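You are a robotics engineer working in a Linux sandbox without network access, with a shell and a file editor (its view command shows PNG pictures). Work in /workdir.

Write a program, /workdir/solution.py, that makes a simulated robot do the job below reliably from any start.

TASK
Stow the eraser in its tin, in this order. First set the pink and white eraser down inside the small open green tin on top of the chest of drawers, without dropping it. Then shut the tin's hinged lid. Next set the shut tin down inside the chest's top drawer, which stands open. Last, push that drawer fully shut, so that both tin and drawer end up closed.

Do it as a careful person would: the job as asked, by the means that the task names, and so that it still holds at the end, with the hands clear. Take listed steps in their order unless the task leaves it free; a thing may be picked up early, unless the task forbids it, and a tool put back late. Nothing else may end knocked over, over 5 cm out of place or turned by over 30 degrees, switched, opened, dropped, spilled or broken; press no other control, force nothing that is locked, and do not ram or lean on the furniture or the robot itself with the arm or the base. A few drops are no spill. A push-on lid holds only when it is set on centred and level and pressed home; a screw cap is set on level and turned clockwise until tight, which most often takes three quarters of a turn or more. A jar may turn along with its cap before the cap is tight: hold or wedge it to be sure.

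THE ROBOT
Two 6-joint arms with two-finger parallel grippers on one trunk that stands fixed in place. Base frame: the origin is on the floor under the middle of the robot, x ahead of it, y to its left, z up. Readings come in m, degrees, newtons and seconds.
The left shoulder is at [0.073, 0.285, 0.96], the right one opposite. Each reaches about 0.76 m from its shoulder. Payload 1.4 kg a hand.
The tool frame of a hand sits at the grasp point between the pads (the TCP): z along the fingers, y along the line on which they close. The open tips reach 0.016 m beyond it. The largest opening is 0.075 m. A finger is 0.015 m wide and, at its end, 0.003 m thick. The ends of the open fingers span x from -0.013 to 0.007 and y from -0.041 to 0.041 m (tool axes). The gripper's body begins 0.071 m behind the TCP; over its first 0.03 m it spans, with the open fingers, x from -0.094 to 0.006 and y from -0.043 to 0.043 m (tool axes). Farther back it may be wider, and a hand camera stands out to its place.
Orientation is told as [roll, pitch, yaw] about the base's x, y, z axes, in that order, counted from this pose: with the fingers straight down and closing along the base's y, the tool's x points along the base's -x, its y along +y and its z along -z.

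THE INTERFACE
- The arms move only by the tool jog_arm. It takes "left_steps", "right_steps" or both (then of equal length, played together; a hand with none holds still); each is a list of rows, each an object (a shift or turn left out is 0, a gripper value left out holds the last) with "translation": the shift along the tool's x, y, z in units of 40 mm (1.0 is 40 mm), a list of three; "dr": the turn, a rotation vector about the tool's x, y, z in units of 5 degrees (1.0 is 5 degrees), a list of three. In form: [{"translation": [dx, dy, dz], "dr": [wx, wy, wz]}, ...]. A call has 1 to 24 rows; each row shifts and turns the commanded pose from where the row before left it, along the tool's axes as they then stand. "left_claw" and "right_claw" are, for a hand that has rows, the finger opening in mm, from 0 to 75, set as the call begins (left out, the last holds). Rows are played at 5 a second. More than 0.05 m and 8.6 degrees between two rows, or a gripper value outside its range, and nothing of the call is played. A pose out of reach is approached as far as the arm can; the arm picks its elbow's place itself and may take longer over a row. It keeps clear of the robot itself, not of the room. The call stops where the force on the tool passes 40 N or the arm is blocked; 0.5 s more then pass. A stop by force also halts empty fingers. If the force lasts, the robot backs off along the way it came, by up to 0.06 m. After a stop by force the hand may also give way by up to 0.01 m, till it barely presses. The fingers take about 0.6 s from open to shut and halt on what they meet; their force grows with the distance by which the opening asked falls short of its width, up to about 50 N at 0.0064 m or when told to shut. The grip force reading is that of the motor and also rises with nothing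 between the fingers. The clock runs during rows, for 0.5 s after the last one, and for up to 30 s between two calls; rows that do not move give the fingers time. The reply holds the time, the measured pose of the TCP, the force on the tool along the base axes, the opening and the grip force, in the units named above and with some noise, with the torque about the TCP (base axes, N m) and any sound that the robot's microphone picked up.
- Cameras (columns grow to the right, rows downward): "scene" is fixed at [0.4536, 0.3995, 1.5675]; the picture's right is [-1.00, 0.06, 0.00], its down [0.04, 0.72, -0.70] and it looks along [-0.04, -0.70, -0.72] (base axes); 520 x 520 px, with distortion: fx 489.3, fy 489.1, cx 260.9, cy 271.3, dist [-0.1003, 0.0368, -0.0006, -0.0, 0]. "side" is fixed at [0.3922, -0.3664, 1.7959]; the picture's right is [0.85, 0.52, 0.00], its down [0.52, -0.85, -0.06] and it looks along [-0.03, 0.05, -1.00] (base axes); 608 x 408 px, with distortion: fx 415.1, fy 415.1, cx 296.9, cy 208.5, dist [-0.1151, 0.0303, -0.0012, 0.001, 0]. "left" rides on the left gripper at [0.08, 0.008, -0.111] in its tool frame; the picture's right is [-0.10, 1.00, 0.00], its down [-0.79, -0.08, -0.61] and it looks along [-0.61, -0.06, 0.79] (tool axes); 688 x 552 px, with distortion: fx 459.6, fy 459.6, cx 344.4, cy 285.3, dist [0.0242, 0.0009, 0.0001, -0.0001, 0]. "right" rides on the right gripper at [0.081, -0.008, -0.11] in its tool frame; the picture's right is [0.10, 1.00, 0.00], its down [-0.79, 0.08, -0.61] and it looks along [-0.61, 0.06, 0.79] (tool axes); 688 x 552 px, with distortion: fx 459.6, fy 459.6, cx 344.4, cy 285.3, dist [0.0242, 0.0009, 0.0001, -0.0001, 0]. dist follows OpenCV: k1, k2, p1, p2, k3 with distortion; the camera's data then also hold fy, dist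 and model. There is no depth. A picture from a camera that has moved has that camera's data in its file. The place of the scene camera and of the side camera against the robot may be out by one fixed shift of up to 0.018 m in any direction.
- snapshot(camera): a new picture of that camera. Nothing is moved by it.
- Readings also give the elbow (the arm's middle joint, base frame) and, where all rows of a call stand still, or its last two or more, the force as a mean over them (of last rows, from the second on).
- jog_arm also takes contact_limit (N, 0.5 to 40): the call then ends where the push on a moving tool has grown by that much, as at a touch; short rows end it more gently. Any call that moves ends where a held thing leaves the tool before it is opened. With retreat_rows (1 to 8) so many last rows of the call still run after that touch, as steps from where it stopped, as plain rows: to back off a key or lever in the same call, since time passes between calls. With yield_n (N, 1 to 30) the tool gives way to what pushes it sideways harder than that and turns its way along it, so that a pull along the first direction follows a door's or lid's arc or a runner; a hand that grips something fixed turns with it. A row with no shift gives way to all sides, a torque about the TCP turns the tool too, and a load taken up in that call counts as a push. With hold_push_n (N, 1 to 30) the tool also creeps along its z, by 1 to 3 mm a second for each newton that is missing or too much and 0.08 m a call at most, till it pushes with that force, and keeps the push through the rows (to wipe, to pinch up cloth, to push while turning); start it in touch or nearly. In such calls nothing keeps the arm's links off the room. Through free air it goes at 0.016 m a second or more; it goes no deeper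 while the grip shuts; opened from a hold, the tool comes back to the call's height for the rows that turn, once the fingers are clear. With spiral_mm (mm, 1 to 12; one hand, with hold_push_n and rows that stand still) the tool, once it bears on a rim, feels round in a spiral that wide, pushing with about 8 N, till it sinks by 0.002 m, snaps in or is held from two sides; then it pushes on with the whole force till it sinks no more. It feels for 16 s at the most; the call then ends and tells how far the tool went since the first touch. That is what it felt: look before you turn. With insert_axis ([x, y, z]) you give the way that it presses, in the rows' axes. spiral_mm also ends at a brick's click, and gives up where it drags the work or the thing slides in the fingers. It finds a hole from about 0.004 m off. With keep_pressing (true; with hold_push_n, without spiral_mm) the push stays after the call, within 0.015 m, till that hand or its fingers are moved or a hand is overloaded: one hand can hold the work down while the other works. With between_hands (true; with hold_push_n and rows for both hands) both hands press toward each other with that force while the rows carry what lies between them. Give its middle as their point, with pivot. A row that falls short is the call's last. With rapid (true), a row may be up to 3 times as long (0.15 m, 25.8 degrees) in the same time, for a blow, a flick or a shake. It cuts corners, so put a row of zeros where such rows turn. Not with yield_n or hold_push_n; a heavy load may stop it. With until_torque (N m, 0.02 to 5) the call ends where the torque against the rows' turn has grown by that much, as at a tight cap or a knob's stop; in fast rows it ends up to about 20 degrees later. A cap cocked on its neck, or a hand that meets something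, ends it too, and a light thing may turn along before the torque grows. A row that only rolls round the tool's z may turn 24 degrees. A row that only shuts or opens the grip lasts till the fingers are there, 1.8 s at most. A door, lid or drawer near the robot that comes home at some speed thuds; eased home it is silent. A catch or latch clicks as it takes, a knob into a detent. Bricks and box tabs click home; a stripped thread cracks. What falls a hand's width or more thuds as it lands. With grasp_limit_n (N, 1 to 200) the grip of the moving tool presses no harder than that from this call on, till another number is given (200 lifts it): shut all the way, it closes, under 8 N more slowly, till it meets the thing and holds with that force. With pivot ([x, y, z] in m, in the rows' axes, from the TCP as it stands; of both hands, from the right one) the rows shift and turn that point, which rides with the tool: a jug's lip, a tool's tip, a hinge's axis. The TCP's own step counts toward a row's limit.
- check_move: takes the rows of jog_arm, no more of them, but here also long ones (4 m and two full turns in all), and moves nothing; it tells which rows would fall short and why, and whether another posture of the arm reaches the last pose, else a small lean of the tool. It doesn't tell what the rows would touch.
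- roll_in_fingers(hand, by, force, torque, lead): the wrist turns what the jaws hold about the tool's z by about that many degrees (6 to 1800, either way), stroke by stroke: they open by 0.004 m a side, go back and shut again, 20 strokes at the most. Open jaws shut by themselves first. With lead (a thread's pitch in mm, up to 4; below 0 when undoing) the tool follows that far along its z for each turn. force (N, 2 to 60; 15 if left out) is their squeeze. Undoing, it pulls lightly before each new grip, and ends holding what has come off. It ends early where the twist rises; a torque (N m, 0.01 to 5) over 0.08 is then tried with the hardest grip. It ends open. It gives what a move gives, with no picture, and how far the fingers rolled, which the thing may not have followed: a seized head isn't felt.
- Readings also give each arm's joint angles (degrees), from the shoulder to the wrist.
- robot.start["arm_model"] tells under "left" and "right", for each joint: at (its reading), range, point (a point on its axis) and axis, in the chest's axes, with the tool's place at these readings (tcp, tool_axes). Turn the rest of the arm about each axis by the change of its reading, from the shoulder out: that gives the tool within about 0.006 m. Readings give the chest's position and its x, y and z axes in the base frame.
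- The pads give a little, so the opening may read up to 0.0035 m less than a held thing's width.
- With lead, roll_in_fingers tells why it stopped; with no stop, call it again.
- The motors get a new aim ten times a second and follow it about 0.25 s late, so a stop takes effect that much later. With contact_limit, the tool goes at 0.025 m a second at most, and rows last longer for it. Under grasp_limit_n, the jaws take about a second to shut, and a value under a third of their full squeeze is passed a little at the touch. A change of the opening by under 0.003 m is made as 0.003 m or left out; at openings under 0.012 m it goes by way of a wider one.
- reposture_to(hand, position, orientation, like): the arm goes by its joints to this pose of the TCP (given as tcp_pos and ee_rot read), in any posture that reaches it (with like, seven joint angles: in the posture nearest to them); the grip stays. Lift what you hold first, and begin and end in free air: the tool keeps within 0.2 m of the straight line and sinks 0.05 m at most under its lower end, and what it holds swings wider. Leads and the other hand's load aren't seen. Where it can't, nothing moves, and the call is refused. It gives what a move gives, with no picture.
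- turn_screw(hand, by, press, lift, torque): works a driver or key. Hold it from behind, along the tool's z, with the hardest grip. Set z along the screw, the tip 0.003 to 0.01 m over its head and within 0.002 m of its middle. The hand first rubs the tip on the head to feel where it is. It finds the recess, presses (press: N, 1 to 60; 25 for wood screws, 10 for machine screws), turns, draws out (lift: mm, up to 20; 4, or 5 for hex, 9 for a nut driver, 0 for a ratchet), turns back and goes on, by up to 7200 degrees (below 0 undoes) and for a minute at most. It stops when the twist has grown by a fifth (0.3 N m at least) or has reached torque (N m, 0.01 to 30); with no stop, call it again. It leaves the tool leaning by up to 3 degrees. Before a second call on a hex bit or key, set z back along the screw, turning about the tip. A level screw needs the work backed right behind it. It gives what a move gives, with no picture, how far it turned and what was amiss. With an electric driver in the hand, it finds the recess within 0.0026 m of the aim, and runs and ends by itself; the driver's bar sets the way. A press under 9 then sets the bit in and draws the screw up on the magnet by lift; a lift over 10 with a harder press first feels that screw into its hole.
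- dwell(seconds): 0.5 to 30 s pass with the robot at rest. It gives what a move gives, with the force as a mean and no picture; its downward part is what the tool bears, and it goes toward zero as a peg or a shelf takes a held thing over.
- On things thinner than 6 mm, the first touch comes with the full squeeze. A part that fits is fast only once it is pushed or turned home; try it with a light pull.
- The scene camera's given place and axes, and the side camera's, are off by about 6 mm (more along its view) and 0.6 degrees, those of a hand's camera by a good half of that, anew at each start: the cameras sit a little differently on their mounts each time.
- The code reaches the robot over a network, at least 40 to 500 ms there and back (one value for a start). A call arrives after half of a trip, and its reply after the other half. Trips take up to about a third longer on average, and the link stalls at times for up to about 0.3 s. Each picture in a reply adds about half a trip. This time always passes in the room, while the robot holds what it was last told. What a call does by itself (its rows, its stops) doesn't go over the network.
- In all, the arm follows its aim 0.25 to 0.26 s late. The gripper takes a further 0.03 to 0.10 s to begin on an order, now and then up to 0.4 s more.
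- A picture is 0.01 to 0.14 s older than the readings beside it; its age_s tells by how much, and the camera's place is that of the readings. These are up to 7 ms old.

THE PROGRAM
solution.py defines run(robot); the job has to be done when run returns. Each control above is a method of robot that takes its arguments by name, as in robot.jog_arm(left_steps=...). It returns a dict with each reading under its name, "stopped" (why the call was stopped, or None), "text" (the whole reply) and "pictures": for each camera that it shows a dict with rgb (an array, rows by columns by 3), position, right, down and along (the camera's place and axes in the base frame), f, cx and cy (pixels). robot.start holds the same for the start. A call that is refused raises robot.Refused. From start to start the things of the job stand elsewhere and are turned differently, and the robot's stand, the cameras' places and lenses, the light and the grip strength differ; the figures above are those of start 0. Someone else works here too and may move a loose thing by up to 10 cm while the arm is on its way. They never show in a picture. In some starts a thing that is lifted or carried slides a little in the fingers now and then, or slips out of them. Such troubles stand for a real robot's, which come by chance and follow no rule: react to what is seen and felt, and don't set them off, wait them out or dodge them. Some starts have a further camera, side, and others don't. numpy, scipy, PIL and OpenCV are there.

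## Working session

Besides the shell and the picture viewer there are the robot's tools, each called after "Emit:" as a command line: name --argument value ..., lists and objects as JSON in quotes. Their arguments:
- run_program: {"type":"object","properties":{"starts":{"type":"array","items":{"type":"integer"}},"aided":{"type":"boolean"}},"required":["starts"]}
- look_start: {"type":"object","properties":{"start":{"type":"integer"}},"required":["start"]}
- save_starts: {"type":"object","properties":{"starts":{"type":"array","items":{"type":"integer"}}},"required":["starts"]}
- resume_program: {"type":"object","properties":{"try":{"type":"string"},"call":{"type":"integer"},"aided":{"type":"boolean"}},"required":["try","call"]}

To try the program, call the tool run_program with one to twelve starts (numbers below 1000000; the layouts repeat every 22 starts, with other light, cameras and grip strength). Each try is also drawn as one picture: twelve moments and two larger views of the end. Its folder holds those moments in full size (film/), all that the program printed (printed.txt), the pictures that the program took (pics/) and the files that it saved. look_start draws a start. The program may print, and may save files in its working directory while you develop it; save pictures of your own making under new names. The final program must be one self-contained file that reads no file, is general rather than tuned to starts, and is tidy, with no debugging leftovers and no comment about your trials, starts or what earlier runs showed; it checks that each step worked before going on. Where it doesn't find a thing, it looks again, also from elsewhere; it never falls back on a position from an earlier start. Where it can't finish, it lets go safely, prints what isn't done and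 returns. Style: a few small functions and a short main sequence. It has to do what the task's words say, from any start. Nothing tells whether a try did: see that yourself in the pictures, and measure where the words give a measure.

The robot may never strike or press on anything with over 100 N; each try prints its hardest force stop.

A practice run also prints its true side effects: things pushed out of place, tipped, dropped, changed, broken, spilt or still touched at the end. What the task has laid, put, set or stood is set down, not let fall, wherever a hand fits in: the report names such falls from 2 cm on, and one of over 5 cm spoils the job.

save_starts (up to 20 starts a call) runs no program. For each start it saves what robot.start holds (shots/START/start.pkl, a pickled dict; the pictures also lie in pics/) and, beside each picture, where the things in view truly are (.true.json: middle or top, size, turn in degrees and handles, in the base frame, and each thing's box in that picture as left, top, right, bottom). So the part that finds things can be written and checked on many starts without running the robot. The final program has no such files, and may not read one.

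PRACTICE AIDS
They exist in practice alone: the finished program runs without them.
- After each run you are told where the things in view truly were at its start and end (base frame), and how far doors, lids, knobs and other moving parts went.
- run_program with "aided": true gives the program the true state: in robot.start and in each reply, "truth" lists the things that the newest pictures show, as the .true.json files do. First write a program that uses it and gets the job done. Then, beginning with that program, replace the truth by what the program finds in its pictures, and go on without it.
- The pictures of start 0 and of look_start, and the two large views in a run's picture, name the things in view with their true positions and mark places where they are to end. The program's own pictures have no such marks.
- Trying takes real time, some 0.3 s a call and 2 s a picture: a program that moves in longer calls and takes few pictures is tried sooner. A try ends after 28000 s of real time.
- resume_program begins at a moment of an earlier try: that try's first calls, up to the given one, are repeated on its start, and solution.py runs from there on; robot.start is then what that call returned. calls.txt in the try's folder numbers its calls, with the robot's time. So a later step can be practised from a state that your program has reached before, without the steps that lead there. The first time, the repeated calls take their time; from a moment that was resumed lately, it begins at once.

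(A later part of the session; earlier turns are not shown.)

```bash
cd /workdir; cat src/a_*.py src/b_*.py src/c_*.py
```

```text
"""Stow the eraser in its tin, shut the lid, set the tin in the drawer and push the drawer shut.

Lengths are in metres and angles in degrees; a pose is a 4 x 4 matrix.
"""
import functools
import itertools
import math

import cv2
import numpy as np
from scipy.fft import irfft2, rfft2
from scipy.spatial.transform import Rotation


class Trouble(Exception):
    """Something went otherwise than planned."""


# ---------------------------------------------------------------- geometry

def pose(x=0.0, y=0.0, z=0.0, roll=0.0, pitch=0.0, yaw=0.0):
    """A shift, and turns about the fixed x, y and z axes in that order."""
    a, b, c = math.radians(roll), math.radians(pitch), math.radians(yaw)
    sa, ca, sb, cb, sc, cc = math.sin(a), math.cos(a), math.sin(b), math.cos(b), math.sin(c), math.cos(c)
    return np.array([[cb * cc, sa * sb * cc - ca * sc, ca * sb * cc + sa * sc, x],
                     [cb * sc, sa * sb * sc + ca * cc, ca * sb * sc - sa * cc, y],
                     [-sb, sa * cb, ca * cb, z],
                     [0.0, 0.0, 0.0, 1.0]])


def unpose(frame):
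    return np.r_[frame[:3, 3], Rotation.from_matrix(frame[:3, :3]).as_euler("xyz", degrees=True)]


def carry(frame, points):
    return np.asarray(points) @ frame[:3, :3].T + frame[:3, 3]


def step_between(a, b):
    """Shift and rotation vector that lead from pose a to pose b, in a's axes."""
    step = inv(a) @ b
    return step[:3, 3], np.degrees(cv2.Rodrigues(step[:3, :3].copy())[0].ravel())


def blend(a, b, share):
    """The pose this share of the way from a to b."""
    shift, turn = step_between(a, b)
    step = pose(*share * shift)
    step[:3, :3] = cv2.Rodrigues(np.radians(share * turn))[0]
    return a @ step


def up(frame, height):
    return pose(z=height) @ frame


def ramp(value, zero, one):
    return np.clip((value - zero) / (one - zero), 0, 1)


def wrap(angle, period=360):
    return (angle + period / 2) % period - period / 2


inv = np.linalg.inv
DOWN = pose(pitch=180)


class Box:
    """A box with rounded upright corners and, if asked, a rounded foot and brim."""

    def __init__(self, xs, ys, zs, corner=0.0, foot=0.0, brim=0.0):
        self.low, self.high = np.transpose([xs, ys, zs])
        self.centre, self.half = (self.high + self.low) / 2, (self.high - self.low) / 2
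        self.corner = corner
        around = np.radians(np.linspace(0, 90, 4) + np.c_[0:360:90]).ravel()
        quarter = np.repeat([[1, 1], [-1, 1], [-1, -1], [1, -1]], 4, axis=0)
        rings = []
        for side, radius in ((-1, foot), (1, brim)):
            for tilt in np.radians([0, 45, 90]):
                out = (corner - radius * (1 - np.sin(tilt))) * np.c_[np.cos(around), np.sin(around)]
                height = side * (self.half[2] - radius * (1 - np.cos(tilt)))
                rings.append(np.c_[quarter * (self.half[:2] - corner) + out, np.full(16, height)])
        self.points = self.centre + np.unique(np.vstack(rings).round(6), axis=0)

    def distance(self, points):
        """Distance of the points from the surface, below zero inside."""
        x, y, z = (np.abs(points - self.centre) - self.half + [self.corner, self.corner, 0]).T
        flat = np.hypot(x.clip(0), y.clip(0)) + np.maximum(x, y).clip(max=0) - self.corner
        return np.hypot(flat.clip(0), z.clip(0)) + np.maximum(flat, z).clip(max=0)


# ---------------------------------------------------------------- shapes of the things

CHEST_HEIGHT = 0.80
# The chest's frame sits in the middle of its top's front edge, x pointing into the chest.
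CHEST_TOP = Box((0, 0.448), (-0.4, 0.4), (-0.019, 0))
DRAWER_FRONT = Box((0.013, 0.030), (-0.39, 0.39), (-0.19, -0.0244))
DRAWER_FLOOR = -0.147
DRAWER_WALLS = [Box((0.030, 0.042), (-0.356, 0.356), (-0.19, -0.055)),
                Box((0.030, 0.4), (-0.356, -0.3435), (-0.19, -0.055)),
                Box((0.030, 0.4), (0.3435, 0.356), (-0.19, -0.055))]
TIN = Box((-0.0369, 0.0369), (-0.0245, 0.0245), (0, 0.026), 0.0076, foot=0.004)
TIN_FLOOR = 0.002
HINGE = pose(0, 0.025, 0.026)
LID = Box((-0.0372, 0.0372), (-0.0499, -0.0001), (0.0005, 0.0083), 0.0035, 0.003, 0.003)
LID_OPEN = 105
ERASER = Box((-0.0275, 0.0275), (-0.012, 0.012), (0, 0.012))
PINK_PART = Box((-0.008, 0.0279), (-0.0121, 0.0121), (0, 0.0126))
SHAPES = {"tin": [TIN], "eraser": [PINK_PART],
          "mug": [Box((-0.04, 0.04), (-0.04, 0.04), (0, 0.095), 0.04)],
          "stapler": [Box((-0.07, 0.07), (-0.015, 0.015), (0.035, 0.053), 0.008)],
          "bowl": [Box((-0.078, 0.078), (-0.078, 0.078), (0, 0.061), 0.078, foot=0.03)]}
# Faces that do not show the thing's colour, each with the way it looks.
BLANKS = {"eraser": (PINK_PART.points[PINK_PART.points[:, 0] < 0], (-1, 0, 0)),
          "mug": (Box((-0.035, 0.035), (-0.035, 0.035), (0.095, 0.095), 0.035).points, (0, 0, 1))}
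TRACKED = ("tin", "eraser")


def parts(name, state):
    """The boxes of a thing, each with its pose. A state is a pose's six numbers and the lid's angle or rubber's squash."""
    frame = pose(*state[:6])
    if name == "tin":
        return [(frame, TIN), (frame @ HINGE @ pose(roll=-state[6]), LID)]
    return [(frame @ np.diag([1, 1 - state[6], 1, 1]), box) for box in SHAPES[name]]


def bulk(name, state):
    """Like parts, but with the whole eraser instead of its pink part."""
    return [(pose(*state[:6]), ERASER)] if name == "eraser" else parts(name, state)


def corners(name, state):
    return np.vstack([carry(frame, box.points) for frame, box in bulk(name, state)])


# ---------------------------------------------------------------- shape of the robot

PLATFORM = Box((-0.06, 0.17), (-0.42, 0.42), (0.84, 0.9))
COLUMN = Box((-0.07, 0.07), (-0.07, 0.07), (0, 1.6), 0.07)
PARKED_ARM = Box((0, 0.42), (-0.08, 0.08), (0, 0.3))
SHOULDER = {"left": pose(0.06, 0.3, 0.96), "right": pose(0.06, -0.3, 0.96)}
UPPER_ARM, FOREARM, WRIST, TOOL = 0.264, (-0.06, 0.245), 0.074, pose(0.044, 0, 0.1663)
JOINT_RANGE = np.array([[-140, -88, 25, -88, -88, -118], [140, 118, 175, 88, 88, 118]])
FINGER_TIP = 0.0154
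# Sections of a finger in the tool frame: z, back and front x, thickness.
FINGER = [(FINGER_TIP, -0.006, 0.0051, 0.0028), (-0.008, -0.029, 0.005, 0.0071),
          (-0.030, -0.060, 0.0065, 0.018), (-0.045, -0.098, 0.0065, 0.025), (-0.07, -0.098, 0.0065, 0.025)]


def links(hand, q):
    """Poses of the shoulder, elbow, forearm's end, wrist and tool."""
    shoulder = SHOULDER[hand] @ pose(yaw=q[0]) @ pose(0.02, pitch=q[1])
    elbow = shoulder @ pose(z=UPPER_ARM, pitch=q[2])
    forearm = elbow @ pose(FOREARM[0], 0, FOREARM[1], pitch=q[3])
    wrist = forearm @ pose(z=WRIST, roll=q[4])
    return shoulder, elbow, forearm, wrist, wrist @ pose(yaw=q[5]) @ TOOL


def joints_for(hand, tool):
    """Joint angles that give this pose of the tool, or None if it is too far away."""
    wrist = inv(SHOULDER[hand]) @ tool @ inv(TOOL)
    swing = math.degrees(math.atan2(wrist[1, 3], wrist[0, 3]))
    m = pose(yaw=-swing) @ wrist
    lean = math.atan2(m[0, 2], m[2, 2])
    x, z = m[0, 3] - 0.02 - WRIST * math.sin(lean), m[2, 3] - WRIST * math.cos(lean)
    forearm = math.hypot(*FOREARM)
    bend = (x * x + z * z - UPPER_ARM ** 2 - forearm ** 2) / (2 * UPPER_ARM * forearm)
    if abs(bend) >= 1:
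        return None
    bend = math.acos(bend)
    lift = math.atan2(x, z) - math.atan2(forearm * math.sin(bend), UPPER_ARM + forearm * math.cos(bend))
    bend -= math.atan2(*FOREARM)
    angles = [lift, bend, lean - lift - bend, -math.asin(np.clip(m[1, 2], -1, 1)), math.atan2(m[1, 0], m[1, 1])]
    return np.r_[swing, np.degrees(angles[:2]), wrap(np.degrees(angles[2:]))]


def finger_corners(side, width, sections):
    return np.array([[x, side * (width / 2 + y), z] for z, back, front, thickness in sections
                     for x in (back, front) for y in (0, thickness)])


def fingertips(width):
    return np.vstack([finger_corners(side, width, FINGER[:2]) for side in (-1, 1)])


# ---------------------------------------------------------------- pictures

class Picture:
    """A picture with its lens, its camera's stated frame and believed place, and a map of each thing's colour."""

    def __init__(self, camera, data):
        self.camera = camera
        self.frame = np.vstack([np.c_[data["right"], data["down"], data["along"], data["position"]], [0, 0, 0, 1]])
        self.place = self.frame
        self.focal = np.array([data["f"], data.get("fy", data["f"])])
        self.middle = np.array([data["cx"], data["cy"]])
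        self.dist = np.array(data.get("dist", np.zeros(5)), float)
        self.rgb = cv2.GaussianBlur(data["rgb"].astype(np.float32), (0, 0), 0.8)
        self.size = np.array(self.rgb.shape[1::-1])
        self.clear = np.ones(self.rgb.shape[:2], np.float32)
        self.colour = colour_maps(cv2.GaussianBlur(self.rgb, (0, 0), 0.8))

    def pixels(self, points):
        """Pixels of points given in the camera's frame."""
        x, y = (points[:, :2] / points[:, 2:].clip(0.01)).clip(-2, 2).T
        k1, k2, p1, p2 = self.dist[:4]
        r = x * x + y * y
        gain = 1 + r * (k1 + r * k2)
        return self.middle + self.focal * np.stack([x * gain + 2 * p1 * x * y + p2 * (r + 2 * x * x),
                                                    y * gain + 2 * p2 * x * y + p1 * (r + 2 * y * y)], axis=1)

    def point_at(self, camera, pixel, height):
        """Where the ray of a pixel comes down to a height, seen from this pose of the camera."""
        flat = cv2.undistortPoints(np.reshape((pixel - self.middle) / self.focal, (1, 1, 2)), np.eye(3), self.dist)
        ray = camera[:3, :3] @ np.r_[flat.ravel(), 1]
        return camera[:3, 3] + ray * (height - camera[2, 3]) / min(ray[2], -0.05)


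def colour_maps(rgb):
    """How well each pixel fits each thing, judged against the wood: the commonest bright colour that is not pink."""
    red, green, blue = np.moveaxis(rgb + 4, -1, 0)
    b, light = np.log(blue / green), rgb.mean(axis=-1)
    a = np.log(red / green) + 0.22 * b
    bright = light >= np.percentile(light, 55)
    counts, a_bins, b_bins = np.histogram2d(a[bright], b[bright], (35, 45), [(-0.2, 0.15), (-0.5, -0.05)],
                                            weights=np.exp(-10 * a[bright]))
    i, j = np.unravel_index(cv2.GaussianBlur(counts, (0, 0), 1.5).argmax(), counts.shape)
    a, b = a - float(a_bins[i] + 0.005), b - float(b_bins[j] + 0.005)
    lime, crimson = ramp(1.1 * a - b, -0.06, 0.02), ramp(a, 0.35, 0.55)
    return {"tin": ramp(-a, 0.1, 0.26) * lime,
            "mug": ramp(-a, 0.15, 0.35) * ramp(-b, 0.05, 0.2) * (1 - 0.55 * lime),
            "bowl": ramp(-a, 0.1, 0.2) * ramp(b, 0, 0.1),
            "stapler": crimson,
            "eraser": ramp(a, 0.05, 0.13) * ramp(b, -0.3, -0.2) * (1 - crimson),
            "finger": -np.log(light + 5),
            "chest": np.log(((red + green) / 2 - blue).clip(0) + 0.1 * light + 4)}


def sample(image, pixels, outside=None):
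    x, y = np.moveaxis(np.atleast_2d(pixels).astype(np.float32), -1, 0)
    border = cv2.BORDER_REPLICATE if outside is None else cv2.BORDER_CONSTANT
    return cv2.remap(image, np.atleast_2d(x).copy(), np.atleast_2d(y).copy(), cv2.INTER_LINEAR, None, border, outside or 0)


def paint(image, pixels, value):
    cv2.fillConvexPoly(image, cv2.convexHull(np.int32(pixels * 8)), value, cv2.LINE_8, 3)


def chest_edges(eye, count):
    """Edges of the shut chest seen from a point in its frame: (1 if on the drawer else 0, points, way to the wood)."""
    depth, width, thickness = 2 * CHEST_TOP.half
    (outer, _, _), (inner, _, top) = DRAWER_FRONT.low, DRAWER_FRONT.high
    across = np.outer(np.linspace(-0.48, 0.48, count), [0, width, 0])
    along = np.outer(np.linspace(0.03, 0.97, count // 2), [depth, 0, 0])
    return [(0, across - [0, 0, thickness * (eye[0] < 0)], (1, 0, 0)),
            (0, across[::3] + [depth, 0, 0], (-1, 0, 0)),
            (0, along - [0, width / 2, thickness * (eye[1] < -width / 2)], (0, 1, 0)),
            (0, along + [0, width / 2, -thickness * (eye[1] > width / 2)], (0, -1, 0)),
            (1, across + [inner, 0, top], (-1, 0, 0)),
            (1, across[::2] + [outer, 0, top], (1, 0, 0))]


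# The chest is sought on a ground plan: its cell size, its cells a side, the rim kept round the search, and its middle.
CELL, PLAN, RIM, PLAN_MIDDLE = 0.005, 440, 120, np.array([0.45, 0.0, CHEST_HEIGHT])


def wood_slope(picture, height):
    """How steeply the picture turns to wood along x and y of the ground plan, at this height above the chest's top."""
    points = PLAN_MIDDLE + np.c_[CELL * (np.mgrid[:PLAN, :PLAN].reshape(2, -1).T - PLAN / 2), np.full(PLAN ** 2, height)]
    pixels = picture.pixels(carry(inv(picture.place), points)).reshape(PLAN, PLAN, 2)
    wood = cv2.GaussianBlur(sample(picture.colour["chest"], pixels), (0, 0), 0.8)
    woody = ramp(cv2.dilate(wood, np.ones((5, 5))) - np.percentile(picture.colour["chest"], 80), -0.9, -0.3)
    rays = picture.place[:3, 3] - points
    free = PLATFORM.distance(points + rays * (PLATFORM.high[2] - points[:, 2:]) / rays[:, 2:]).reshape(PLAN, PLAN) > 0.03
    return np.float32(np.gradient(wood) * woody * free * sample(picture.clear, pixels, 0))


def edge_votes(pictures, turn, slope):
    """For each place of a chest turned like this, how well its top's and its shut drawer's edges show."""
    size = PLAN - 2 * RIM
    votes = np.zeros((2, size, size), np.float32)
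    for picture in pictures:
        for part, points, way in chest_edges(carry(turn.T, picture.place[:3, 3] - PLAN_MIDDLE), 60):
            dx, dy = slope(picture, points[0, 2])
            x, y, _ = map(float, carry(turn, way))
            edge = np.tanh(11 * (x * dx + y * dy - np.abs(y * dx - x * dy)).clip(0))
            for i, j in np.rint(carry(turn, points)[:, :2] / CELL).astype(int) + RIM:
                votes[part] += edge[i:i + size, j:j + size]
    return votes


def find_chest(pictures, yaws):
    """The chest's pose and its drawer's opening at which the most of its edges show in these pictures."""
    slope, best, state = functools.lru_cache(None)(wood_slope), 50, None
    for yaw in yaws:
        turn = pose(yaw=yaw)
        top, drawer = edge_votes(pictures, turn, slope)
        for opening in np.arange(0.1, 0.28, CELL):
            total = top + np.roll(drawer, np.rint(opening * turn[:2, 0] / CELL).astype(int), axis=(0, 1))
            _, score, _, (j, i) = cv2.minMaxLoc(total)
            if score > best:
                place = PLAN_MIDDLE + CELL * np.array([i + RIM - PLAN / 2, j + RIM - PLAN / 2, 0])
                best, state = score, np.r_[place, 0, 0, yaw, opening]
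    if state is None:
        raise Trouble("the chest is not to be seen")
    return state


def likely_places(picture, camera, name):
    """Places on the chest's top or in its drawer where a patch of about the thing's colour and size shows."""
    box, mask = SHAPES[name][0], np.uint8(picture.colour[name] * picture.clear > 0.5)
    _, _, stats, middles = cv2.connectedComponentsWithStats(cv2.morphologyEx(mask, cv2.MORPH_CLOSE, np.ones((5, 5))))
    for (pixel, area), floor in itertools.product(zip(middles[1:], stats[1:, 4]), (0, DRAWER_FLOOR)):
        x, y, _ = picture.point_at(camera, pixel, box.centre[2])
        point = picture.point_at(camera, pixel, floor + box.centre[2])
        size = area * (np.linalg.norm(point - camera[:3, 3]) / picture.focal[0]) ** 2 / np.prod(2 * box.half[:2])
        in_sight = x < 0.02 and -0.15 < point[0] < 0.15 and name in TRACKED if floor else -0.03 < x < 0.48
        if in_sight and abs(y) < 0.43 and area > 20 and 0.1 < size < 4:
            yield np.r_[point[:2], floor]


def match_outline(picture, camera, name, states, least_seen):
    """Slide each state's silhouette over the colour map, near where it falls: (score, best state moved there)."""
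    eye = inv(camera)
    points = np.vstack([carry(frame, box.points) for frame, box in parts(name, states[0])])
    middle = np.r_[states[0][:2], points[:, 2].mean()]
    pixel = picture.pixels(carry(eye, [middle]))[0]
    zoom = 26 * np.linalg.norm(middle - camera[:3, 3]) / picture.focal[0] / np.linalg.norm(points - middle, axis=1).max()
    window = pixel + (np.dstack(np.mgrid[:112, :112][::-1]) - 56) / zoom
    clear = sample(picture.clear, window, 0)
    spectra = rfft2([(2 * sample(picture.colour[name], window) - 1) * clear, clear])
    best = (0, states[0])
    for state in states:
        inside = np.zeros((72, 72), np.float32)
        for frame, box in parts(name, state):
            paint(inside, (picture.pixels(carry(eye @ frame, box.points)) - pixel) * zoom + 36, 1)
        if name in BLANKS:
            face, way = BLANKS[name]
            frame = eye @ pose(*state[:6])
            if frame[:3, :3] @ way @ carry(frame, face[0]) < 0:
                paint(inside, (picture.pixels(carry(frame, face)) - pixel) * zoom + 36, 0)
        ring = cv2.dilate(inside, np.ones((11, 11))) - inside
        if name == "tin":
            inside -= 0.8 * cv2.erode(inside, np.ones((11, 11)))
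        template = (inside / max(inside.sum(), 1) - ring / max(ring.sum(), 1)) / 2
        match, seen = irfft2(spectra * rfft2([template, np.abs(template)], clear.shape).conj())[:, :41, :41]
        _, score, _, shift = cv2.minMaxLoc(match / seen.clip(least_seen))
        if score > best[0]:
            best = score, np.r_[picture.point_at(camera, pixel + (np.array(shift) - 20) / zoom, middle[2])[:2], state[2:]]
    return best


def match_any_turn(picture, camera, name, place):
    """The thing's best match near a place, at first in coarse steps of its turn and its lid, then in fine ones."""
    coarse, fine = ((LID_OPEN, 50, 0), range(0, LID_OPEN + 1, 15)) if name == "tin" else ((0,), (0,))
    states = [np.r_[place, 0, 0, yaw, lid] for yaw in range(0, 360, 12) for lid in coarse]
    score, state = match_outline(picture, camera, name, states, 0.9)
    if score < 0.4:
        return score, state
    states = [np.r_[state[:5], state[5] + yaw, lid] for yaw in (0, -4, 4, -8, 8, 180, 176, 184) for lid in fine]
    return match_outline(picture, camera, name, states, 0.9)


def whiteness(picture, frame):
    """How much the end of an eraser in this pose looks white rather than like bare wood; nan if it is hidden."""
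    spots = picture.pixels(carry(frame, [[x, y, 0.012] for x in (-0.023, -0.018, -0.013) for y in (-0.006, 0, 0.006)]))
    if sample(picture.clear, spots, 0).mean() < 0.6:
        return math.nan
    _, points, inward = outline(picture, [(frame, ERASER.points)])
    end = points[:, 0] < -0.012
    rim = picture.pixels(carry(frame, points[end]))
    inside, outside, top = (np.log(sample(picture.rgb, pixels)[0] + 4) for pixels in (rim + 2 * inward[end], rim - 2 * inward[end], spots))
    return 10 * np.median(top[:, 2] - top[:, 1]) + math.log(np.abs(inside - outside).mean() + 0.01) / 2


def right_way_round(picture, camera, state, leaning):
    """The eraser's state, turned round about its pink part if the other end is by more than this leaning the white one."""
    other = np.r_[unpose(pose(*state[:6]) @ pose(2 * PINK_PART.centre[0], yaw=180)), 0]
    this, that = (whiteness(picture, inv(camera) @ pose(*option[:6])) for option in (state, other))
    return state if np.nan_to_num(this - that) + leaning >= 0 else other


def outline(picture, solids, gap=0):
    """Points round convex solids, this gap clear of the others: (solid's index, point in its frame, inward way)."""
    hulls, found = [], []
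    for frame, points in solids:
        pixels = picture.pixels(carry(frame, points)).astype(np.float32)
        order = cv2.convexHull(pixels, returnPoints=False).ravel()
        order = np.r_[order, order[0]]
        hulls.append((pixels[order], points[order]))
    for index, (pixels, points) in enumerate(hulls):
        steps = np.diff(pixels, axis=0)
        run = np.r_[0, np.cumsum(np.linalg.norm(steps, axis=1))]
        for at in np.arange(1, run[-1], max(3, run[-1] / 100)):
            i = np.searchsorted(run, at) - 1
            share = (at - run[i]) / (run[i + 1] - run[i])
            pixel = tuple(map(float, pixels[i] + share * steps[i]))
            if all(cv2.pointPolygonTest(other, pixel, True) < -gap for other, _ in hulls if other is not pixels):
                found.append((index, *(points[i] + share * (points[i + 1] - points[i])),
                              *(steps[i, ::-1] * [-1, 1] / (run[i + 1] - run[i]))))
    found = np.reshape(found, (-1, 6))
    return found[:, 0].astype(int), found[:, 1:4], found[:, 4:]


def snap_to_edges(picture, name, clear, pixels, inward, reach):
    """Find the edge near each pixel, after the common shift that suits all best: (edge pixels, which were found)."""
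    offsets = np.arange(-reach - 7, reach + 8)
    line = pixels[:, None] + offsets[:, None] * inward[:, None]
    sideways = inward[:, None, ::-1] * [1.5, -1.5]
    rgb, colour = (sum(sample(image, line + k * sideways) for k in (-1, 0, 1)) / 3
                   for image in (picture.rgb, picture.colour[name]))
    slope = np.linalg.norm(rgb[:, 4:-2] - rgb[:, 2:-4], axis=-1)
    strength = np.sqrt(slope * ramp(colour[:, 6:] - colour[:, :-6], 0.1, 0.6))
    clear = sample(clear, line, 0)
    strength *= np.minimum(clear[:, 6:], clear[:, :-6])
    offsets, rows = offsets[3:-3], np.arange(len(pixels))
    shifts = np.mgrid[-reach:reach + 1, -reach:reach + 1].reshape(2, -1).T
    shifts = shifts[np.linalg.norm(shifts, axis=1) <= reach]
    blurred = cv2.GaussianBlur(strength, (0, 1), 1 + reach / 8)
    votes = blurred[rows, np.rint(shifts @ inward.T).astype(int) + reach + 4].sum(axis=1)
    expected = inward @ shifts[np.argmax(votes * (1 - 0.2 * np.sum(shifts ** 2, axis=1) / reach ** 2))]
    peaks = (slope[:, 1:-1] >= slope[:, :-2]) & (slope[:, 1:-1] >= slope[:, 2:])
    weight = strength[:, 1:-1] * peaks * np.exp(-((offsets[1:-1] - expected[:, None]) / (3 + reach / 3)) ** 2)
    at = weight.argmax(axis=1) + 1
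    before, peak, after = (slope[rows, at + k] for k in (-1, 0, 1))
    offset = offsets[at] + np.clip((after - before) / np.maximum(4 * peak - 2 * before - 2 * after, 1e-6), -0.5, 0.5)
    return pixels + offset[:, None] * inward, weight.max(axis=1) > 1.5
```

```bash
cd /workdir; cat src/d_*.py src/e_*.py
```

```text
# ---------------------------------------------------------------- what is known about the scene

# One row of seven numbers each: errors of the joint readings, of the hand camera's mount, of the single view and of
# the fixed cameras; then the chest in the base frame, and the things in the chest's frame or in the hand that holds them.
ROWS = ["joints", "mount", "view", "scene", "side", "chest", "tin", "eraser", "mug", "stapler", "bowl"]
ROW = {name: index for index, name in enumerate(ROWS)}
# How far a row may change when a thing is nudged, is moved, slides in the fingers, or has its lid turned.
NUDGED, MOVED = [0.007, 0.007, 0, 0, 0, 8], [0.1, 0.1, 0, 0, 0, 90]
SLID, TURNED = [0.01, 0, 0.01, 0, 15, 0], [0, 0, 0, 0, 0, 0, 40]
# How well a thing has to match to be believed in a new place.
LEAST_SCORE = {"tin": 0.69, "eraser": 0.76, "mug": 0.58, "stapler": 0.6, "bowl": 0.6}


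def spread(name, sigmas):
    """A covariance with these standard deviations in one row."""
    table = np.zeros((len(ROWS), 7))
    table[ROW[name], :len(sigmas)] = sigmas
    return np.diag(table.ravel() ** 2)


def place_points(frames, part, points):
    return np.einsum("nij,nj->ni", np.array(frames)[part, :3], np.c_[points, np.ones(len(points))])


def distance_moved(name, before, after):
    return np.linalg.norm(corners(name, before) - corners(name, after), axis=1).max()


class Scene:
    """A Kalman filter that fits the things, and the arm's and cameras' errors, to the edges in each picture."""

    def __init__(self):
        self.mean, self.cov = np.zeros((len(ROWS), 7)), None
        self.known, self.seen, self.steady, self.shut_away = set(), set(), set(), set()
        self.held = self.arm = None

    def restart(self, chest):
        """Forget the things and doubt the arm and the cameras anew, with the chest in this state."""
        self.cov = (spread("joints", [3] * 6) + spread("mount", [0.003, 0.003, 0.005] + [0.3] * 3)
                    + spread("scene", [0.015] * 3 + [0.6] * 3) + spread("side", [0.015] * 3 + [0.6] * 3))
        self.known = set()
        self.reset("chest", chest, [0.02, 0.03, 0, 0, 0, 2, 0.02])

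    def __getitem__(self, name):
        return self.mean[ROW[name]]

    def frame(self, name):
        return pose(*self[name][:6])

    def tool(self):
        return inv(self.frame("chest")) @ links(self.arm.hand, self.arm.q + self["joints"][:6])[-1]

    def reset(self, name, state, sigmas):
        """Start a row's estimate afresh."""
        row = slice(7 * ROW[name], 7 * ROW[name] + 7)
        self.cov[row] = self.cov[:, row] = 0
        self.cov += spread(name, sigmas)
        self.mean[ROW[name]] = state
        self.known.add(name)

    def take(self, name):
        """The thing rides with the hand from now on; the fingers have centred it."""
        x, _, z, roll, pitch, yaw = unpose(inv(self.tool() @ DOWN) @ self.frame(name))
        last, doubt = (0.03, 0.02) if name == "eraser" else (self[name][6], 0)
        self.reset(name, [x, 0, z, roll, pitch, yaw, last],
                   [0.0015, 0.001, 0.0015, 1.5 + abs(roll) / 2, 2, 1.5 + abs(wrap(yaw, 90)) / 2, doubt])
        self.held = name

    def leave(self, floor):
        """The held thing lies on a floor below the hand from now on."""
        name, self.held = self.held, None
        x, y, _, _, _, yaw = unpose(self.tool() @ DOWN @ self.frame(name))
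        last, doubt = (0, 0) if name == "eraser" else (self[name][6], 2)
        self.reset(name, [x, y, floor, 0, 0, yaw, last], [0.004, 0.004, 0.001, 0, 0, 5, doubt])

    def poses(self, picture, mean):
        """True pose of the picture's camera, and of the tool if it carries that camera, in the chest's frame."""
        base, view = inv(pose(*mean[ROW["chest"], :6])), pose(*mean[ROW["view"], :6])
        if picture.camera in ROW:
            return base @ picture.frame @ pose(*mean[ROW[picture.camera], :6]) @ view, None
        true, read = (links(self.arm.hand, self.arm.q + k * mean[ROW["joints"], :6])[-1] for k in (1, 0))
        tool = base @ true @ inv(read) @ picture.frame @ inv(self.arm.mount) @ view
        return tool @ self.arm.mount @ pose(*mean[ROW["mount"], :6]), tool

    def frames(self, picture, mean, names):
        """For each name, the poses of its parts in the camera's frame."""
        camera, tool = self.poses(picture, mean)
        eye, frames = inv(camera), {}
        for name in names:
            if name == "finger":
                frames[name] = [eye @ tool] * 2
            elif name == "chest":
                frames[name] = [eye, eye @ pose(-mean[ROW[name], 6])]
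            else:
                parent = eye @ tool @ DOWN if name == self.held else eye
                frames[name] = [parent @ frame for frame, _ in parts(name, mean[ROW[name]])]
        return frames

    def hide_hand(self, picture):
        """Mark what the fingers and the held thing cover. Returns the mask for the held thing itself."""
        camera, tool = self.poses(picture, self.mean)
        eye, hidden = inv(camera) @ tool, np.zeros(picture.clear.shape, np.uint8)
        grow = np.ones((11, 11) if "finger" in self.known else (41, 41))
        for side, i in itertools.product((-1, 1), range(3)):
            paint(hidden, picture.pixels(carry(eye, finger_corners(side, self.arm.width, FINGER[i:i + 2]))), 1)
        hidden[410:] = hidden[:12, 290:400] = 1
        masks = {self.held: np.float32(1 - cv2.dilate(hidden, grow))}
        if self.held:
            for frame, box in bulk(self.held, self[self.held]):
                paint(hidden, picture.pixels(carry(eye @ DOWN @ frame, box.points)), 1)
        picture.clear[:] = 1 - cv2.dilate(hidden, grow)
        return masks

    def spot(self, picture, name):
        """The state in which a thing shows, where it was or at another patch of its colour; None if it does not show."""
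        camera, _ = self.poses(picture, self.mean)
        last, known = self[name], name in self.known
        best, found = LEAST_SCORE[name], None
        if known and carry(inv(camera), last[:3])[2] > 0.05:
            score, state = match_outline(picture, camera, name, [last + [0, 0, 0, 0, 0, yaw, 0] for yaw in (0, -6, 6)], 0.45)
            if score > 0.58 and distance_moved(name, last, state) < 0.015:
                best, found = max(best, score + 0.08), state
        if best < 0.95:
            for place in likely_places(picture, camera, name):
                if not known or math.dist(place[:2], last[:2]) < 0.2:
                    score, state = match_any_turn(picture, camera, name, place)
                    if score > best:
                        best, found = score, state
        if found is None:
            return None
        if name == "eraser":
            found = right_way_round(picture, camera, found, 0.7 * known * math.cos(math.radians(found[5] - last[5])))
        period = 180 if name == "tin" and found[6] < 8 else 360
        return np.r_[found[:5], last[5] + wrap(found[5] - last[5], period), found[6]]

    def first_guess(self, picture, trusted):
        """Spot the things: (their names, estimate with them where they show, what may have changed since last time)."""
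        starts, doubts = {}, []
        settled = self.known - set(TRACKED) if picture.camera in ROW else set()
        for name in sorted(SHAPES.keys() - self.shut_away - settled - {self.held}):
            state = self.spot(picture, name)
            if state is None:
                continue
            if name not in TRACKED:
                self.reset(name, state, [])
                continue
            starts[name] = state
            if name not in self.known or abs(state[2] - self[name][2]) > 0.05:
                self.reset(name, state, MOVED + [10 * (name == "tin")])
            elif name not in trusted:
                doubts.append(spread(name, NUDGED if distance_moved(name, self[name], state) < 0.015 else MOVED))
            if abs(state[6] - self[name][6]) > 7:
                doubts.append(spread(name, TURNED))
        guess = np.array([starts.get(name, self[name]) for name in ROWS])
        if self.held and picture.camera not in ROW:
            return [*starts, self.held], guess, doubts + [spread(self.held, SLID)]
        return list(starts), guess, doubts

    def edge_points(self, picture, name, frames):
        """Points on the edges that a thing should show: (part, point in that part's frame, inward way in the picture)."""
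        if name == "chest":
            edges = chest_edges(inv(frames[0])[:3, 3], 60 if picture.camera in ROW else 120)
            part = np.concatenate([[rides] * len(points) for rides, points, _ in edges])
            points = np.vstack([points for _, points, _ in edges])
            ways = np.vstack([[way] * len(points) for _, points, way in edges])
            pixels, along, across = (picture.pixels(place_points(frames, part, points + 0.001 * step))
                                     for step in (0, np.cross(ways, [0, 0, 1]), ways))
            inward = (along - pixels)[:, ::-1] * [1, -1]
            inward *= np.sign(np.sum(inward * (across - pixels), axis=1))[:, None]
            return part, points, inward / (np.linalg.norm(inward, axis=1)[:, None] + 1e-9)
        solids = ([finger_corners(side, self.arm.width, FINGER[:2]) for side in (-1, 1)] if name == "finger"
                  else [box.points for _, box in parts(name, self[name])])
        part, points, inward = outline(picture, zip(frames, solids), 4 * (name == "tin" and self[name][6] > 10))
        keep = points[:, 2] > (-0.006 if name == "finger" else -1)
        if name == "eraser":
            # Towards the white end, only the pink part's top edge shows.
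            seam = points[:, 0] < PINK_PART.low[0] + 1e-5
            keep = ~seam | (np.abs(points[:, 1]) < PINK_PART.half[1] - 1e-5)
            points[seam, 2] = PINK_PART.high[2]
        return part[keep], points[keep], inward[keep]

    def marks(self, picture, name, frames, clear, reach):
        """Pair points on a thing's edges with the edges in the picture: (part, point, way across, pixel found)."""
        part, points, inward = self.edge_points(picture, name, frames)
        local = place_points(frames, part, points)
        pixels = picture.pixels(local)
        keep = (local[:, 2] > 0.05) & np.all((pixels > 0) & (pixels < picture.size), axis=1)
        if keep.any():
            pixels[keep], keep[keep.copy()] = snap_to_edges(picture, name, clear, pixels[keep], inward[keep], reach)
        return part[keep], points[keep], inward[keep], pixels[keep]

    def measure(self, picture, mean, names, masks, reach):
        """Misfit of the edges at this estimate, its slope against the estimate, and whose edge each is."""
        frames = self.frames(picture, mean, names)
        wide = {"finger": 3, self.held: 3, "chest": 3} if reach > 4 else {}
        marks = {name: self.marks(picture, name, frames[name], masks.get(name, picture.clear), reach * wide.get(name, 1))
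                 for name in names}

        def misfit(estimate):
            frames = self.frames(picture, estimate, names)
            return np.concatenate([np.sum((picture.pixels(place_points(frames[name], part, points)) - found) * inward, axis=1)
                                   for name, (part, points, inward, found) in marks.items()])

        error = misfit(mean)
        slope = np.zeros((len(error), mean.size))
        for index in np.flatnonzero(np.diag(self.cov)):
            nudged = mean.copy()
            nudged.flat[index] += 1e-5
            slope[:, index] = (misfit(nudged) - error) / 1e-5
        return error, slope, np.repeat(names, [len(mark[0]) for mark in marks.values()])

    def solve(self, doubts, guess, error, slope):
        """The Kalman step with these doubts added to the prior: (cost, mean, covariance)."""
        cov = self.cov + sum(doubts)
        surprise = -error - slope @ (self.mean - guess).ravel()
        basis, slope = np.linalg.qr(slope)
        surprise = basis.T @ surprise
        total = inv(slope @ cov @ slope.T + np.eye(len(slope)))
        gain = cov @ slope.T @ total
        keep = np.eye(len(cov)) - gain @ slope
        cost = surprise @ total @ surprise + 15 * len(doubts)
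        return cost, self.mean + (gain @ surprise).reshape(guess.shape), keep @ cov @ keep.T + gain @ gain.T

    def fit(self, picture, names, masks, guess, doubts):
        """Fit the edges from coarse to fine: (mean, covariance, how many edge points of each name agree with it)."""
        small = [name for name in names if name != "chest"] or names
        for reach, scale in ((12, 4), (10, 3), (8, 2), (4, 1), (3, 0.7)):
            error, slope, owner = self.measure(picture, guess, small if reach == 12 else names, masks, reach)
            if len(error) < 10:
                return self.mean, self.cov, dict.fromkeys(names, 0)
            counts = np.sum(owner == owner[:, None], axis=1)
            weight = 1 / ((1 + (owner == "chest")) * np.sqrt(1 + counts / 40))
            left = error * (reach <= 4)
            for _ in range(3):
                robust = weight / np.sqrt(1 + (left / scale) ** 2)
                rows = error * robust, slope * robust[:, None]
                left = error + slope @ (self.solve(doubts, guess, *rows)[1] - guess).ravel()
            choices = itertools.chain(*(itertools.combinations(doubts, n) for n in range(len(doubts) + 1)))
            _, guess, cov = min((self.solve(choice, guess, *rows) for choice in choices), key=lambda step: step[0])
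        return guess, cov, {name: np.sum((owner == name) & (np.abs(left) < 1.2)) for name in names}

    def sight_fingers(self, picture):
        """Learn the hand camera's mount from the fingertips, if nothing dark behind them hides their edges."""
        mean, cov, agreeing = self.fit(picture, ["finger"], {}, self.mean, [])
        if agreeing["finger"] > 85:
            self.mean, self.cov = mean, cov
            self.known.add("finger")

    def update(self, picture, trusted=frozenset()):
        """Take in a picture. Afterwards `seen` holds what it showed and `steady` what of that had not moved."""
        on_hand = picture.camera not in ROW
        self.reset("view", 0, [0.0012] * 3 + [0.25] * 3)
        self.cov += spread("joints", [0.1 * on_hand] * 6)
        if on_hand and "finger" not in self.known:
            self.sight_fingers(picture)
        masks = self.hide_hand(picture) if on_hand else {}
        things, guess, doubts = self.first_guess(picture, trusted)
        mean, cov, agreeing = self.fit(picture, things + ["chest"], masks, guess, doubts)
        self.seen = {name for name, count in agreeing.items() if count > (10 if on_hand else 5)}
        self.steady = self.seen - {name for name in things if distance_moved(name, self[name], mean[ROW[name]]) > 0.005}
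        self.mean, self.cov = mean, cov
        picture.place = self.frame("chest") @ self.poses(picture, mean)[0]


# ---------------------------------------------------------------- moving the arm

class Arm:
    """Drives one arm through joint angles, making up for the friction in its joints."""

    FRICTION = np.array([0.17, 0.5, 0.27, 0.2, 0.2, 0.25])

    def __init__(self, robot, hand):
        self.robot, self.hand = robot, hand
        self.read(robot.start)
        self.aim, self.claw = self.tool, 75
        self.way, self.bias = np.zeros(6), np.zeros(6)
        self.mount = inv(self.tool) @ Picture(hand, robot.start["pictures"][hand]).frame

    def read(self, reply):
        self.tool = pose(*reply[self.hand + "_tcp_pos"], *reply[self.hand + "_ee_rot"]) @ DOWN
        self.q = joints_for(self.hand, self.tool)
        self.width = reply[self.hand + "_gripper_width"]

    def jog(self, goals, **options):
        """Command these poses, a row each; tells why the rows were stopped, if they were."""
        for first in range(0, len(goals), 24):
            rows, aim = [], self.aim
            for goal in goals[first:first + 24]:
                shift, turn = step_between(aim, goal)
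                share = 1 / max(1, np.linalg.norm(shift) / 0.045, np.linalg.norm(turn) / 8)
                rows.append({"translation": (share * shift / 0.04).round(6).tolist(),
                             "dr": (share * turn / 5).round(6).tolist()})
                aim = blend(aim, goal, share)
            reply = self.robot.jog_arm(**{self.hand + "_steps": rows, self.hand + "_claw": self.claw}, **options)
            self.read(reply)
            self.aim = self.tool if reply["stopped"] else aim
            if reply["stopped"]:
                return reply["stopped"]
        return None

    def follow(self, waypoints, speed=0.15, touching=False):
        """Go through these joint readings. In free air, learn from how far short of the last one the arm rests."""
        goals, last = [], self.q
        for q in between(self.hand, [self.q, *waypoints], speed / 5):
            self.way = np.where(np.abs(q - last) > 0.04, np.sign(q - last), self.way)
            goals.append(links(self.hand, q + self.bias + self.way * self.FRICTION)[-1])
            last = q
        stopped = self.jog(goals + goals[-1:])
        if not stopped and not touching:
            if np.abs(last - self.q).max() > 5:
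                self.aim = self.tool
                return "the arm fell short of its aim"
            self.bias += (last - self.q).clip(-0.7, 0.7)
        return stopped

    def grip(self, width, **options):
        if self.claw != 1000 * width:
            self.claw = 1000 * width
            self.jog([self.aim] * 6, **options)


def between(hand, waypoints, step):
    """Joint angles along straight joint moves, with the tool going at most about this far from one to the next."""
    path = []
    for a, b in zip(waypoints, waypoints[1:]):
        tools = [links(hand, q)[-1] for q in np.linspace(a, b, 5)]
        shift, turn = np.linalg.norm([step_between(*pair) for pair in zip(tools, tools[1:])], axis=2).max(axis=0)
        count = math.ceil(4 * max(shift / step, turn / min(6.5, 300 * step), 0.01))
        path += list(np.linspace(a, b, count + 1)[1:])
    return path


# ---------------------------------------------------------------- planning

BEHIND_CHEST = Box((0.45, 1), (-1, 1), (-1, 1))
MUG_HANDLE_SWEEP = Box((-0.078, 0.078), (-0.078, 0.078), (0.015, 0.085), 0.078)
TIN_WALLS = [Box((-0.04, 0.04), (0.0225, 0.0275), (0, 0.026)), Box((-0.04, 0.04), (-0.0275, -0.0225), (0, 0.026)),
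             Box((0.035, 0.04), (-0.025, 0.025), (0, 0.026)), Box((-0.04, -0.035), (-0.025, 0.025), (0, 0.026))]


def hand_spheres(width):
    """Spheres (x, y, z, radius) that cover the hand with a little to spare, in the tool frame."""
    z, back, front, thickness = np.array(FINGER[::-1]).T
    spheres = [(x, side * (width / 2 + y), level, np.interp(level, (-0.07, -0.01), (0.003, 0)))
               for level in np.linspace(-0.07, FINGER_TIP, 15) for side in (-1, 1)
               for x in np.linspace(np.interp(level, z, back), np.interp(level, z, front), 7)
               for y in (0, np.interp(level, z, thickness))]
    spheres += [(x, y, level, 0.013) for x in np.linspace(-0.09, -0.003, 6) for y in np.linspace(-0.033, 0.033, 5)
                for level in (-0.07, -0.095)]
    spheres += [(-0.044, 0, level, 0.036) for level in np.linspace(-0.19, -0.11, 4)]
    spheres += [(x, 0, -0.118, 0.016) for x in (0.01, 0.035, 0.06)] + [(0.085, 0, -0.118, 0.034)]
    return np.array(spheres)


class Planner:
    """Checks poses of the tool, given in the chest's frame, for reach and for room."""

    def __init__(self, scene, width, without=None, opening=None):
        self.hand, self.chest, self.tool = scene.arm.hand, scene.frame("chest"), scene.tool()
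        self.offsets = scene["joints"][:6].copy()
        self.shoulder = (inv(self.chest) @ SHOULDER[self.hand])[:3, 3]
        self.spheres = hand_spheres(width)
        drawer = pose(-scene["chest"][6] if opening is None else -opening)
        self.mug = scene.frame("mug") if "mug" in scene.known else pose(z=-1)
        self.boxes = [(pose(), CHEST_TOP, 0), (pose(), BEHIND_CHEST, 0.02)]
        self.boxes += [(inv(self.chest), box, 0.02) for box in (PLATFORM, COLUMN)]
        self.boxes += [(inv(self.chest) @ place, PARKED_ARM, 0) for hand, place in SHOULDER.items() if hand != self.hand]
        self.boxes += [(drawer, box, 0.001) for box in [DRAWER_FRONT, *DRAWER_WALLS]]
        for name in scene.known & set(SHAPES) - {scene.held, without, "eraser"}:
            for frame, box in parts(name, scene[name]):
                self.boxes += [(frame, wall, 0 if name == "tin" else 0.012) for wall in (TIN_WALLS if box is TIN else [box])]
        load = carry(DOWN, corners(scene.held, scene[scene.held])[::3]) if scene.held else np.zeros((0, 3))
        self.load = np.c_[load, np.zeros(len(load))]

    def joints(self, tool, margin):
        """Joint readings that bring the tool there and stay this far inside their ranges, or None."""
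        q = joints_for(self.hand, self.chest @ tool)
        if q is None or np.any(np.abs(q - self.offsets - JOINT_RANGE.mean(axis=0)) > np.ptp(JOINT_RANGE, axis=0) / 2 - margin):
            return None
        return q - self.offsets

    def room(self, path, loaded=False):
        """The least distance between the arm and the things around it along these joint readings."""
        spheres = np.vstack([self.spheres, self.load]) if loaded else self.spheres
        centres, radii = [], []
        for q in path:
            _, elbow, forearm, _, tool = inv(self.chest) @ links(self.hand, q + self.offsets)
            centres += [carry(tool, spheres[:, :3]), np.linspace(elbow[:3, 3], forearm[:3, 3], 5),
                        carry(forearm, [(-0.05, 0, WRIST), (-0.08, 0, WRIST)])]
            radii += [spheres[:, 3], [0.045] * 5, [0.038] * 2]
        centres, radii = np.vstack(centres), np.concatenate(radii)
        handle, *gaps = [(box.distance(carry(inv(frame), centres)) - radii).min() - margin
                         for frame, box, margin in [(self.mug, MUG_HANDLE_SWEEP, 0), *self.boxes]]
        # The mug's handle may point any way: where it might be is shunned, but not ruled out.
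        return min(max(handle, handle / 40), *gaps)

    def choose(self, options, path_of, wanted):
        """Of (cost, ...) options, the cheapest whose path is in reach and has room: (cost, first pose of that path)."""
        best = (math.inf, None)
        for cost, *details in sorted(options, key=lambda option: option[0]):
            if cost >= best[0]:
                break
            tools = path_of(*details)
            path = list(itertools.takewhile(lambda q: q is not None, (self.joints(tool, 4) for tool in tools)))
            if len(path) == len(tools):
                room = self.room(path)
                cost += 5000 * max(wanted - room, 0) + min(np.linalg.norm(step_between(self.tool, tools[0])[1]), 20) / 8
                if room > -0.001 and cost < best[0]:
                    best = cost, tools[0]
        return best

    def bearing(self, point):
        x, y = point[:2] - self.shoulder[:2]
        return math.degrees(math.atan2(y, x))

    def leaned(self, tool, angle):
        """The pose with the fingers swung this far away from the shoulder."""
        outward = pose(*tool[:3, 3], yaw=self.bearing(tool[:3, 3]))
        return outward @ pose(pitch=-angle) @ inv(outward) @ tool

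    def raised(self, tool, height):
        """The pose lifted to at least this height, leaning as little as its reach allows."""
        leaning = (self.leaned(up(tool, max(height - tool[2, 3], 0)), angle) for angle in sorted(range(-30, 50), key=abs))
        return next((option for option in leaning if self.joints(option, 3) is not None), tool)

    def straight(self, start, goal):
        """Waypoints that keep the tool on the straight line, unless it has to turn far."""
        shift, turn = step_between(start, goal)
        count = math.ceil(np.linalg.norm(shift) / 0.025 + 1e-6) if np.linalg.norm(turn) < 45 else 1
        waypoints = [self.joints(blend(start, goal, share), 0) for share in np.linspace(0, 1, count + 1)[1:]]
        if waypoints[-1] is None:
            raise Trouble("a pose is out of reach")
        return [q for q in waypoints if q is not None]

    def route(self, q, goal):
        """Waypoints from the present readings to the goal, no higher than is needed to clear everything."""
        routes = [self.straight(self.tool, goal)]
        enough = min(self.room([q, routes[0][-1]], True) - 0.002, 0.015)
        rooms = [self.room(between(self.hand, [q, *routes[0]], 0.008), True)]
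        for height in (0.04, 0.06, 0.08, 0.11, 0.14, 0.17):
            if rooms[-1] > enough:
                break
            start, end = self.raised(self.tool, height), self.raised(goal, height)
            routes.append(self.straight(self.tool, start) + self.straight(start, end)[-1:] + self.straight(end, goal))
            rooms.append(self.room(between(self.hand, [q, *routes[-1]], 0.008), True))
        if max(rooms) < min(enough, 0) - 0.003:
            raise Trouble("the way is blocked")
        return routes[np.argmax(rooms)]
```

```bash
cd /workdir; cat src/f_*.py
```

```text
# ---------------------------------------------------------------- where to grip, set down and push

# For each thing: its body, how far above its underside the fingertips take it, and how much wider they open to let go.
BODY = {"eraser": ERASER, "tin": TIN}
TIP_HEIGHT = {"eraser": 0.004, "tin": 0.008}
PLAY = {"eraser": 0.0025, "tin": 0.007}
DETOUR = 100


def floor_under(point):
    return 0 if point[0] > 0 else DRAWER_FLOOR


def span(name, in_hand):
    """The size of a thing between the fingers, given its pose in the tool frame."""
    return 2 * BODY[name].half[np.abs(in_hand[1, :3]).argmax()]


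def resting(name, in_hand, frame):
    """The tool holding a thing at a frame, lifted till neither the thing nor a fingertip is lower than that frame."""
    tool = frame @ inv(in_hand)
    points = np.vstack([carry(in_hand, BODY[name].points), fingertips(span(name, in_hand) + PLAY[name]) + [0, 0, 0.001]])
    return up(tool, frame[2, 3] - carry(tool, points)[:, 2].min())


def place_in_tin(scene, name, in_hand):
    """The best pose of the tool for setting a thing down in the tin: (cost, pose or None)."""
    def path_of(yaw, pitch, roll, aside):
        tool = resting(name, in_hand, scene.frame("tin") @ pose(0, -aside, TIN_FLOOR, yaw=yaw) @ pose(roll=roll, pitch=pitch))
        return [tool, up(tool, 0.035)]

    options = [(2 * abs(pitch) + abs(roll) + 500 * aside, yaw, pitch, roll, aside) for yaw in (0, 180)
               for pitch in range(-15, 16, 5) for roll in range(-24, 25, 4) for aside in (0, 0.003)]
    return Planner(scene, span(name, in_hand) + PLAY[name] + 0.0015).choose(options, path_of, 0.002)


def place_in_drawer(scene, name, in_hand):
    """The same for the middle of the gap between the drawer's front wall and the chest's top."""
    def path_of(y, yaw, pitch, roll):
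        tool = resting(name, in_hand, pose(gap, y, DRAWER_FLOOR, yaw=yaw) @ pose(roll=roll, pitch=pitch))
        return [up(tool, height) for height in (0, 0.03, 0.06, 0.11, 0.16)]

    gap = (DRAWER_WALLS[0].high[0] - scene["chest"][6]) / 2
    options = [(20 * abs(y + 0.12) + 2 * abs(pitch) + 2 * abs(roll), y, yaw, pitch, roll) for y in np.arange(-0.25, 0.01, 0.05)
               for yaw in (90, -90) for pitch in range(-12, 13, 4) for roll in range(-8, 9, 4)]
    return Planner(scene, span(name, in_hand) + PLAY[name], without=name).choose(options, path_of, 0.004)


def place_on_top(scene, name, in_hand):
    """The same for a free spot on the chest's top where the thing is easy to pick up again."""
    def path_of(x, y, yaw):
        tool = resting(name, in_hand, pose(x, y, yaw=yaw))
        return [tool, up(tool, 0.03)]

    planner, options = Planner(scene, span(name, in_hand) + PLAY[name]), []
    others = [scene[other][:2] for other in scene.known & set(SHAPES) - scene.shut_away - {name}]
    for x, y, yaw in itertools.product(np.arange(0.05, 0.3, 0.03), np.arange(-0.35, -0.1, 0.03), range(0, 360, 20)):
        if all(math.dist(other, (x, y)) > 0.105 for other in others):
            far = max(math.dist(planner.shoulder[:2], (x, y)) - 0.42, 0)
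            askew = abs(wrap(yaw - planner.bearing(np.array([x, y])), 180))
            options.append((200 * far + askew / 6 + 50 * math.dist(planner.tool[:2, 3], (x, y)), x, y, yaw))
    return planner.choose(options, path_of, 0.002)


def grip_on(name, yaw, pitch, roll):
    """The tool across a thing, in that thing's frame, with the pads a little behind its middle."""
    turn = pose(yaw=yaw) @ pose(roll=roll) @ pose(pitch=pitch) @ DOWN
    lowest = carry(turn, fingertips(open_width(name, inv(turn))))[:, 2].min()
    x, y, _ = carry(turn, (-0.006, 0, FINGER_TIP - 0.006))
    return pose(-x, -y, TIP_HEIGHT[name] - lowest) @ turn


def open_width(name, in_hand):
    return min(span(name, in_hand) + 0.022, 0.075)


def plan_grip(scene, name, place):
    """The best grip from which a thing can be set down in its place; else one for fetching it nearer first."""
    def path_of(*angles):
        tool = scene.frame(name) @ grip_on(name, *angles)
        return [tool, up(tool, 0.03)]

    def choose(options, yaw):
        return Planner(scene, open_width(name, pose(yaw=yaw))).choose(options, path_of, 0.003)

    plans = [(math.inf, None)]
    for pitch in sorted(range(-45, 46, 5), key=abs):
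        cost, tool = choose([(abs(pitch) / 3 + 1.5 * abs(roll), yaw, pitch, roll) for yaw in (0, 180) for roll in range(-16, 17, 4)], 0)
        if cost < min(plan[0] for plan in plans):
            plans.append((cost + place(scene, name, inv(tool) @ scene.frame(name))[0], tool))
    if min(plan[0] for plan in plans) > DETOUR:
        for side in (0, 90) if name == "eraser" else (0,):
            plans.append(choose([(DETOUR + abs(pitch) / 6 + abs(roll) + abs(skew), side + yaw + skew, pitch, roll)
                                 for yaw in (0, 180) for skew in range(-20, 21, 10)
                                 for pitch in range(-60, 61, 6) for roll in range(-30, 31, 6)], side))
    return min(plans, key=lambda plan: plan[0])


def lid_path(scene, tool):
    """Poses of the shut fingers, turned like this tool: from behind the lid, round the hinge and onto the shut lid."""
    turn = pose(*-tool[:3, 3]) @ tool
    tips = [(0, 0.036, 0.034)] + [(0, 0.04 * math.cos(a), 0.04 * math.sin(a)) for a in np.radians(np.linspace(60, 168, 10))]
    return [pose(*tip) @ turn @ pose(z=-FINGER_TIP) for tip in carry(scene.frame("tin") @ HINGE, tips)]


def plan_lid(scene):
    """The best pose of the shut fingers behind the open lid."""
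    def path_of(yaw, lean):
        path = lid_path(scene, planner.leaned(scene.frame("tin") @ pose(yaw=yaw) @ DOWN, lean))
        q = planner.joints(path[0], 0)
        return path + [up(path[0], 0.03)] if q is not None and planner.room([q]) > 0.003 else [pose(z=-9)]

    planner = Planner(scene, 0)
    options = [(lean + abs(wrap(yaw, 180)) / 6, yaw, lean) for yaw in range(0, 360, 15) for lean in range(0, 61, 5)]
    return Planner(scene, 0, without="tin").choose(options, path_of, 0.003)


def drawer_face(opening):
    return DRAWER_FRONT.low[0] - opening


def pushing(opening, y, spin, tilt):
    """The tool with its shut fingertips against the drawer's front, when the drawer stands this far open."""
    turn = pose(pitch=-tilt) @ pose(yaw=spin) @ DOWN
    tips = carry(turn, fingertips(0))
    return pose(drawer_face(opening) - tips[:, 0].max(), y, -0.07 - tips[:, 2].min()) @ turn


def plan_push(scene):
    """Poses from a little before the drawer's front to where it is shut, each leaning as near to 50 degrees as it may."""
    openings = np.linspace(scene["chest"][6] + 0.025, 0, 6)
    planners = [Planner(scene, 0, opening=opening - 0.007) for opening in openings]
    best = (math.inf, None)
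    for y, spin in itertools.product((0, -0.06, 0.06, -0.12, 0.12), range(0, 360, 30)):
        cost, path = 150 * abs(y), []
        for opening, planner in zip(openings, planners):
            if cost < best[0]:
                extra, tool = planner.choose([(abs(tilt - 50) / 5, tilt) for tilt in range(10, 81, 10)],
                                             lambda tilt: [pushing(opening - ahead, y, spin, tilt) for ahead in (0, 0.001)], 0.004)
                cost, path = cost + extra, path + [tool]
        if cost < best[0]:
            best = cost, path
    return best
```

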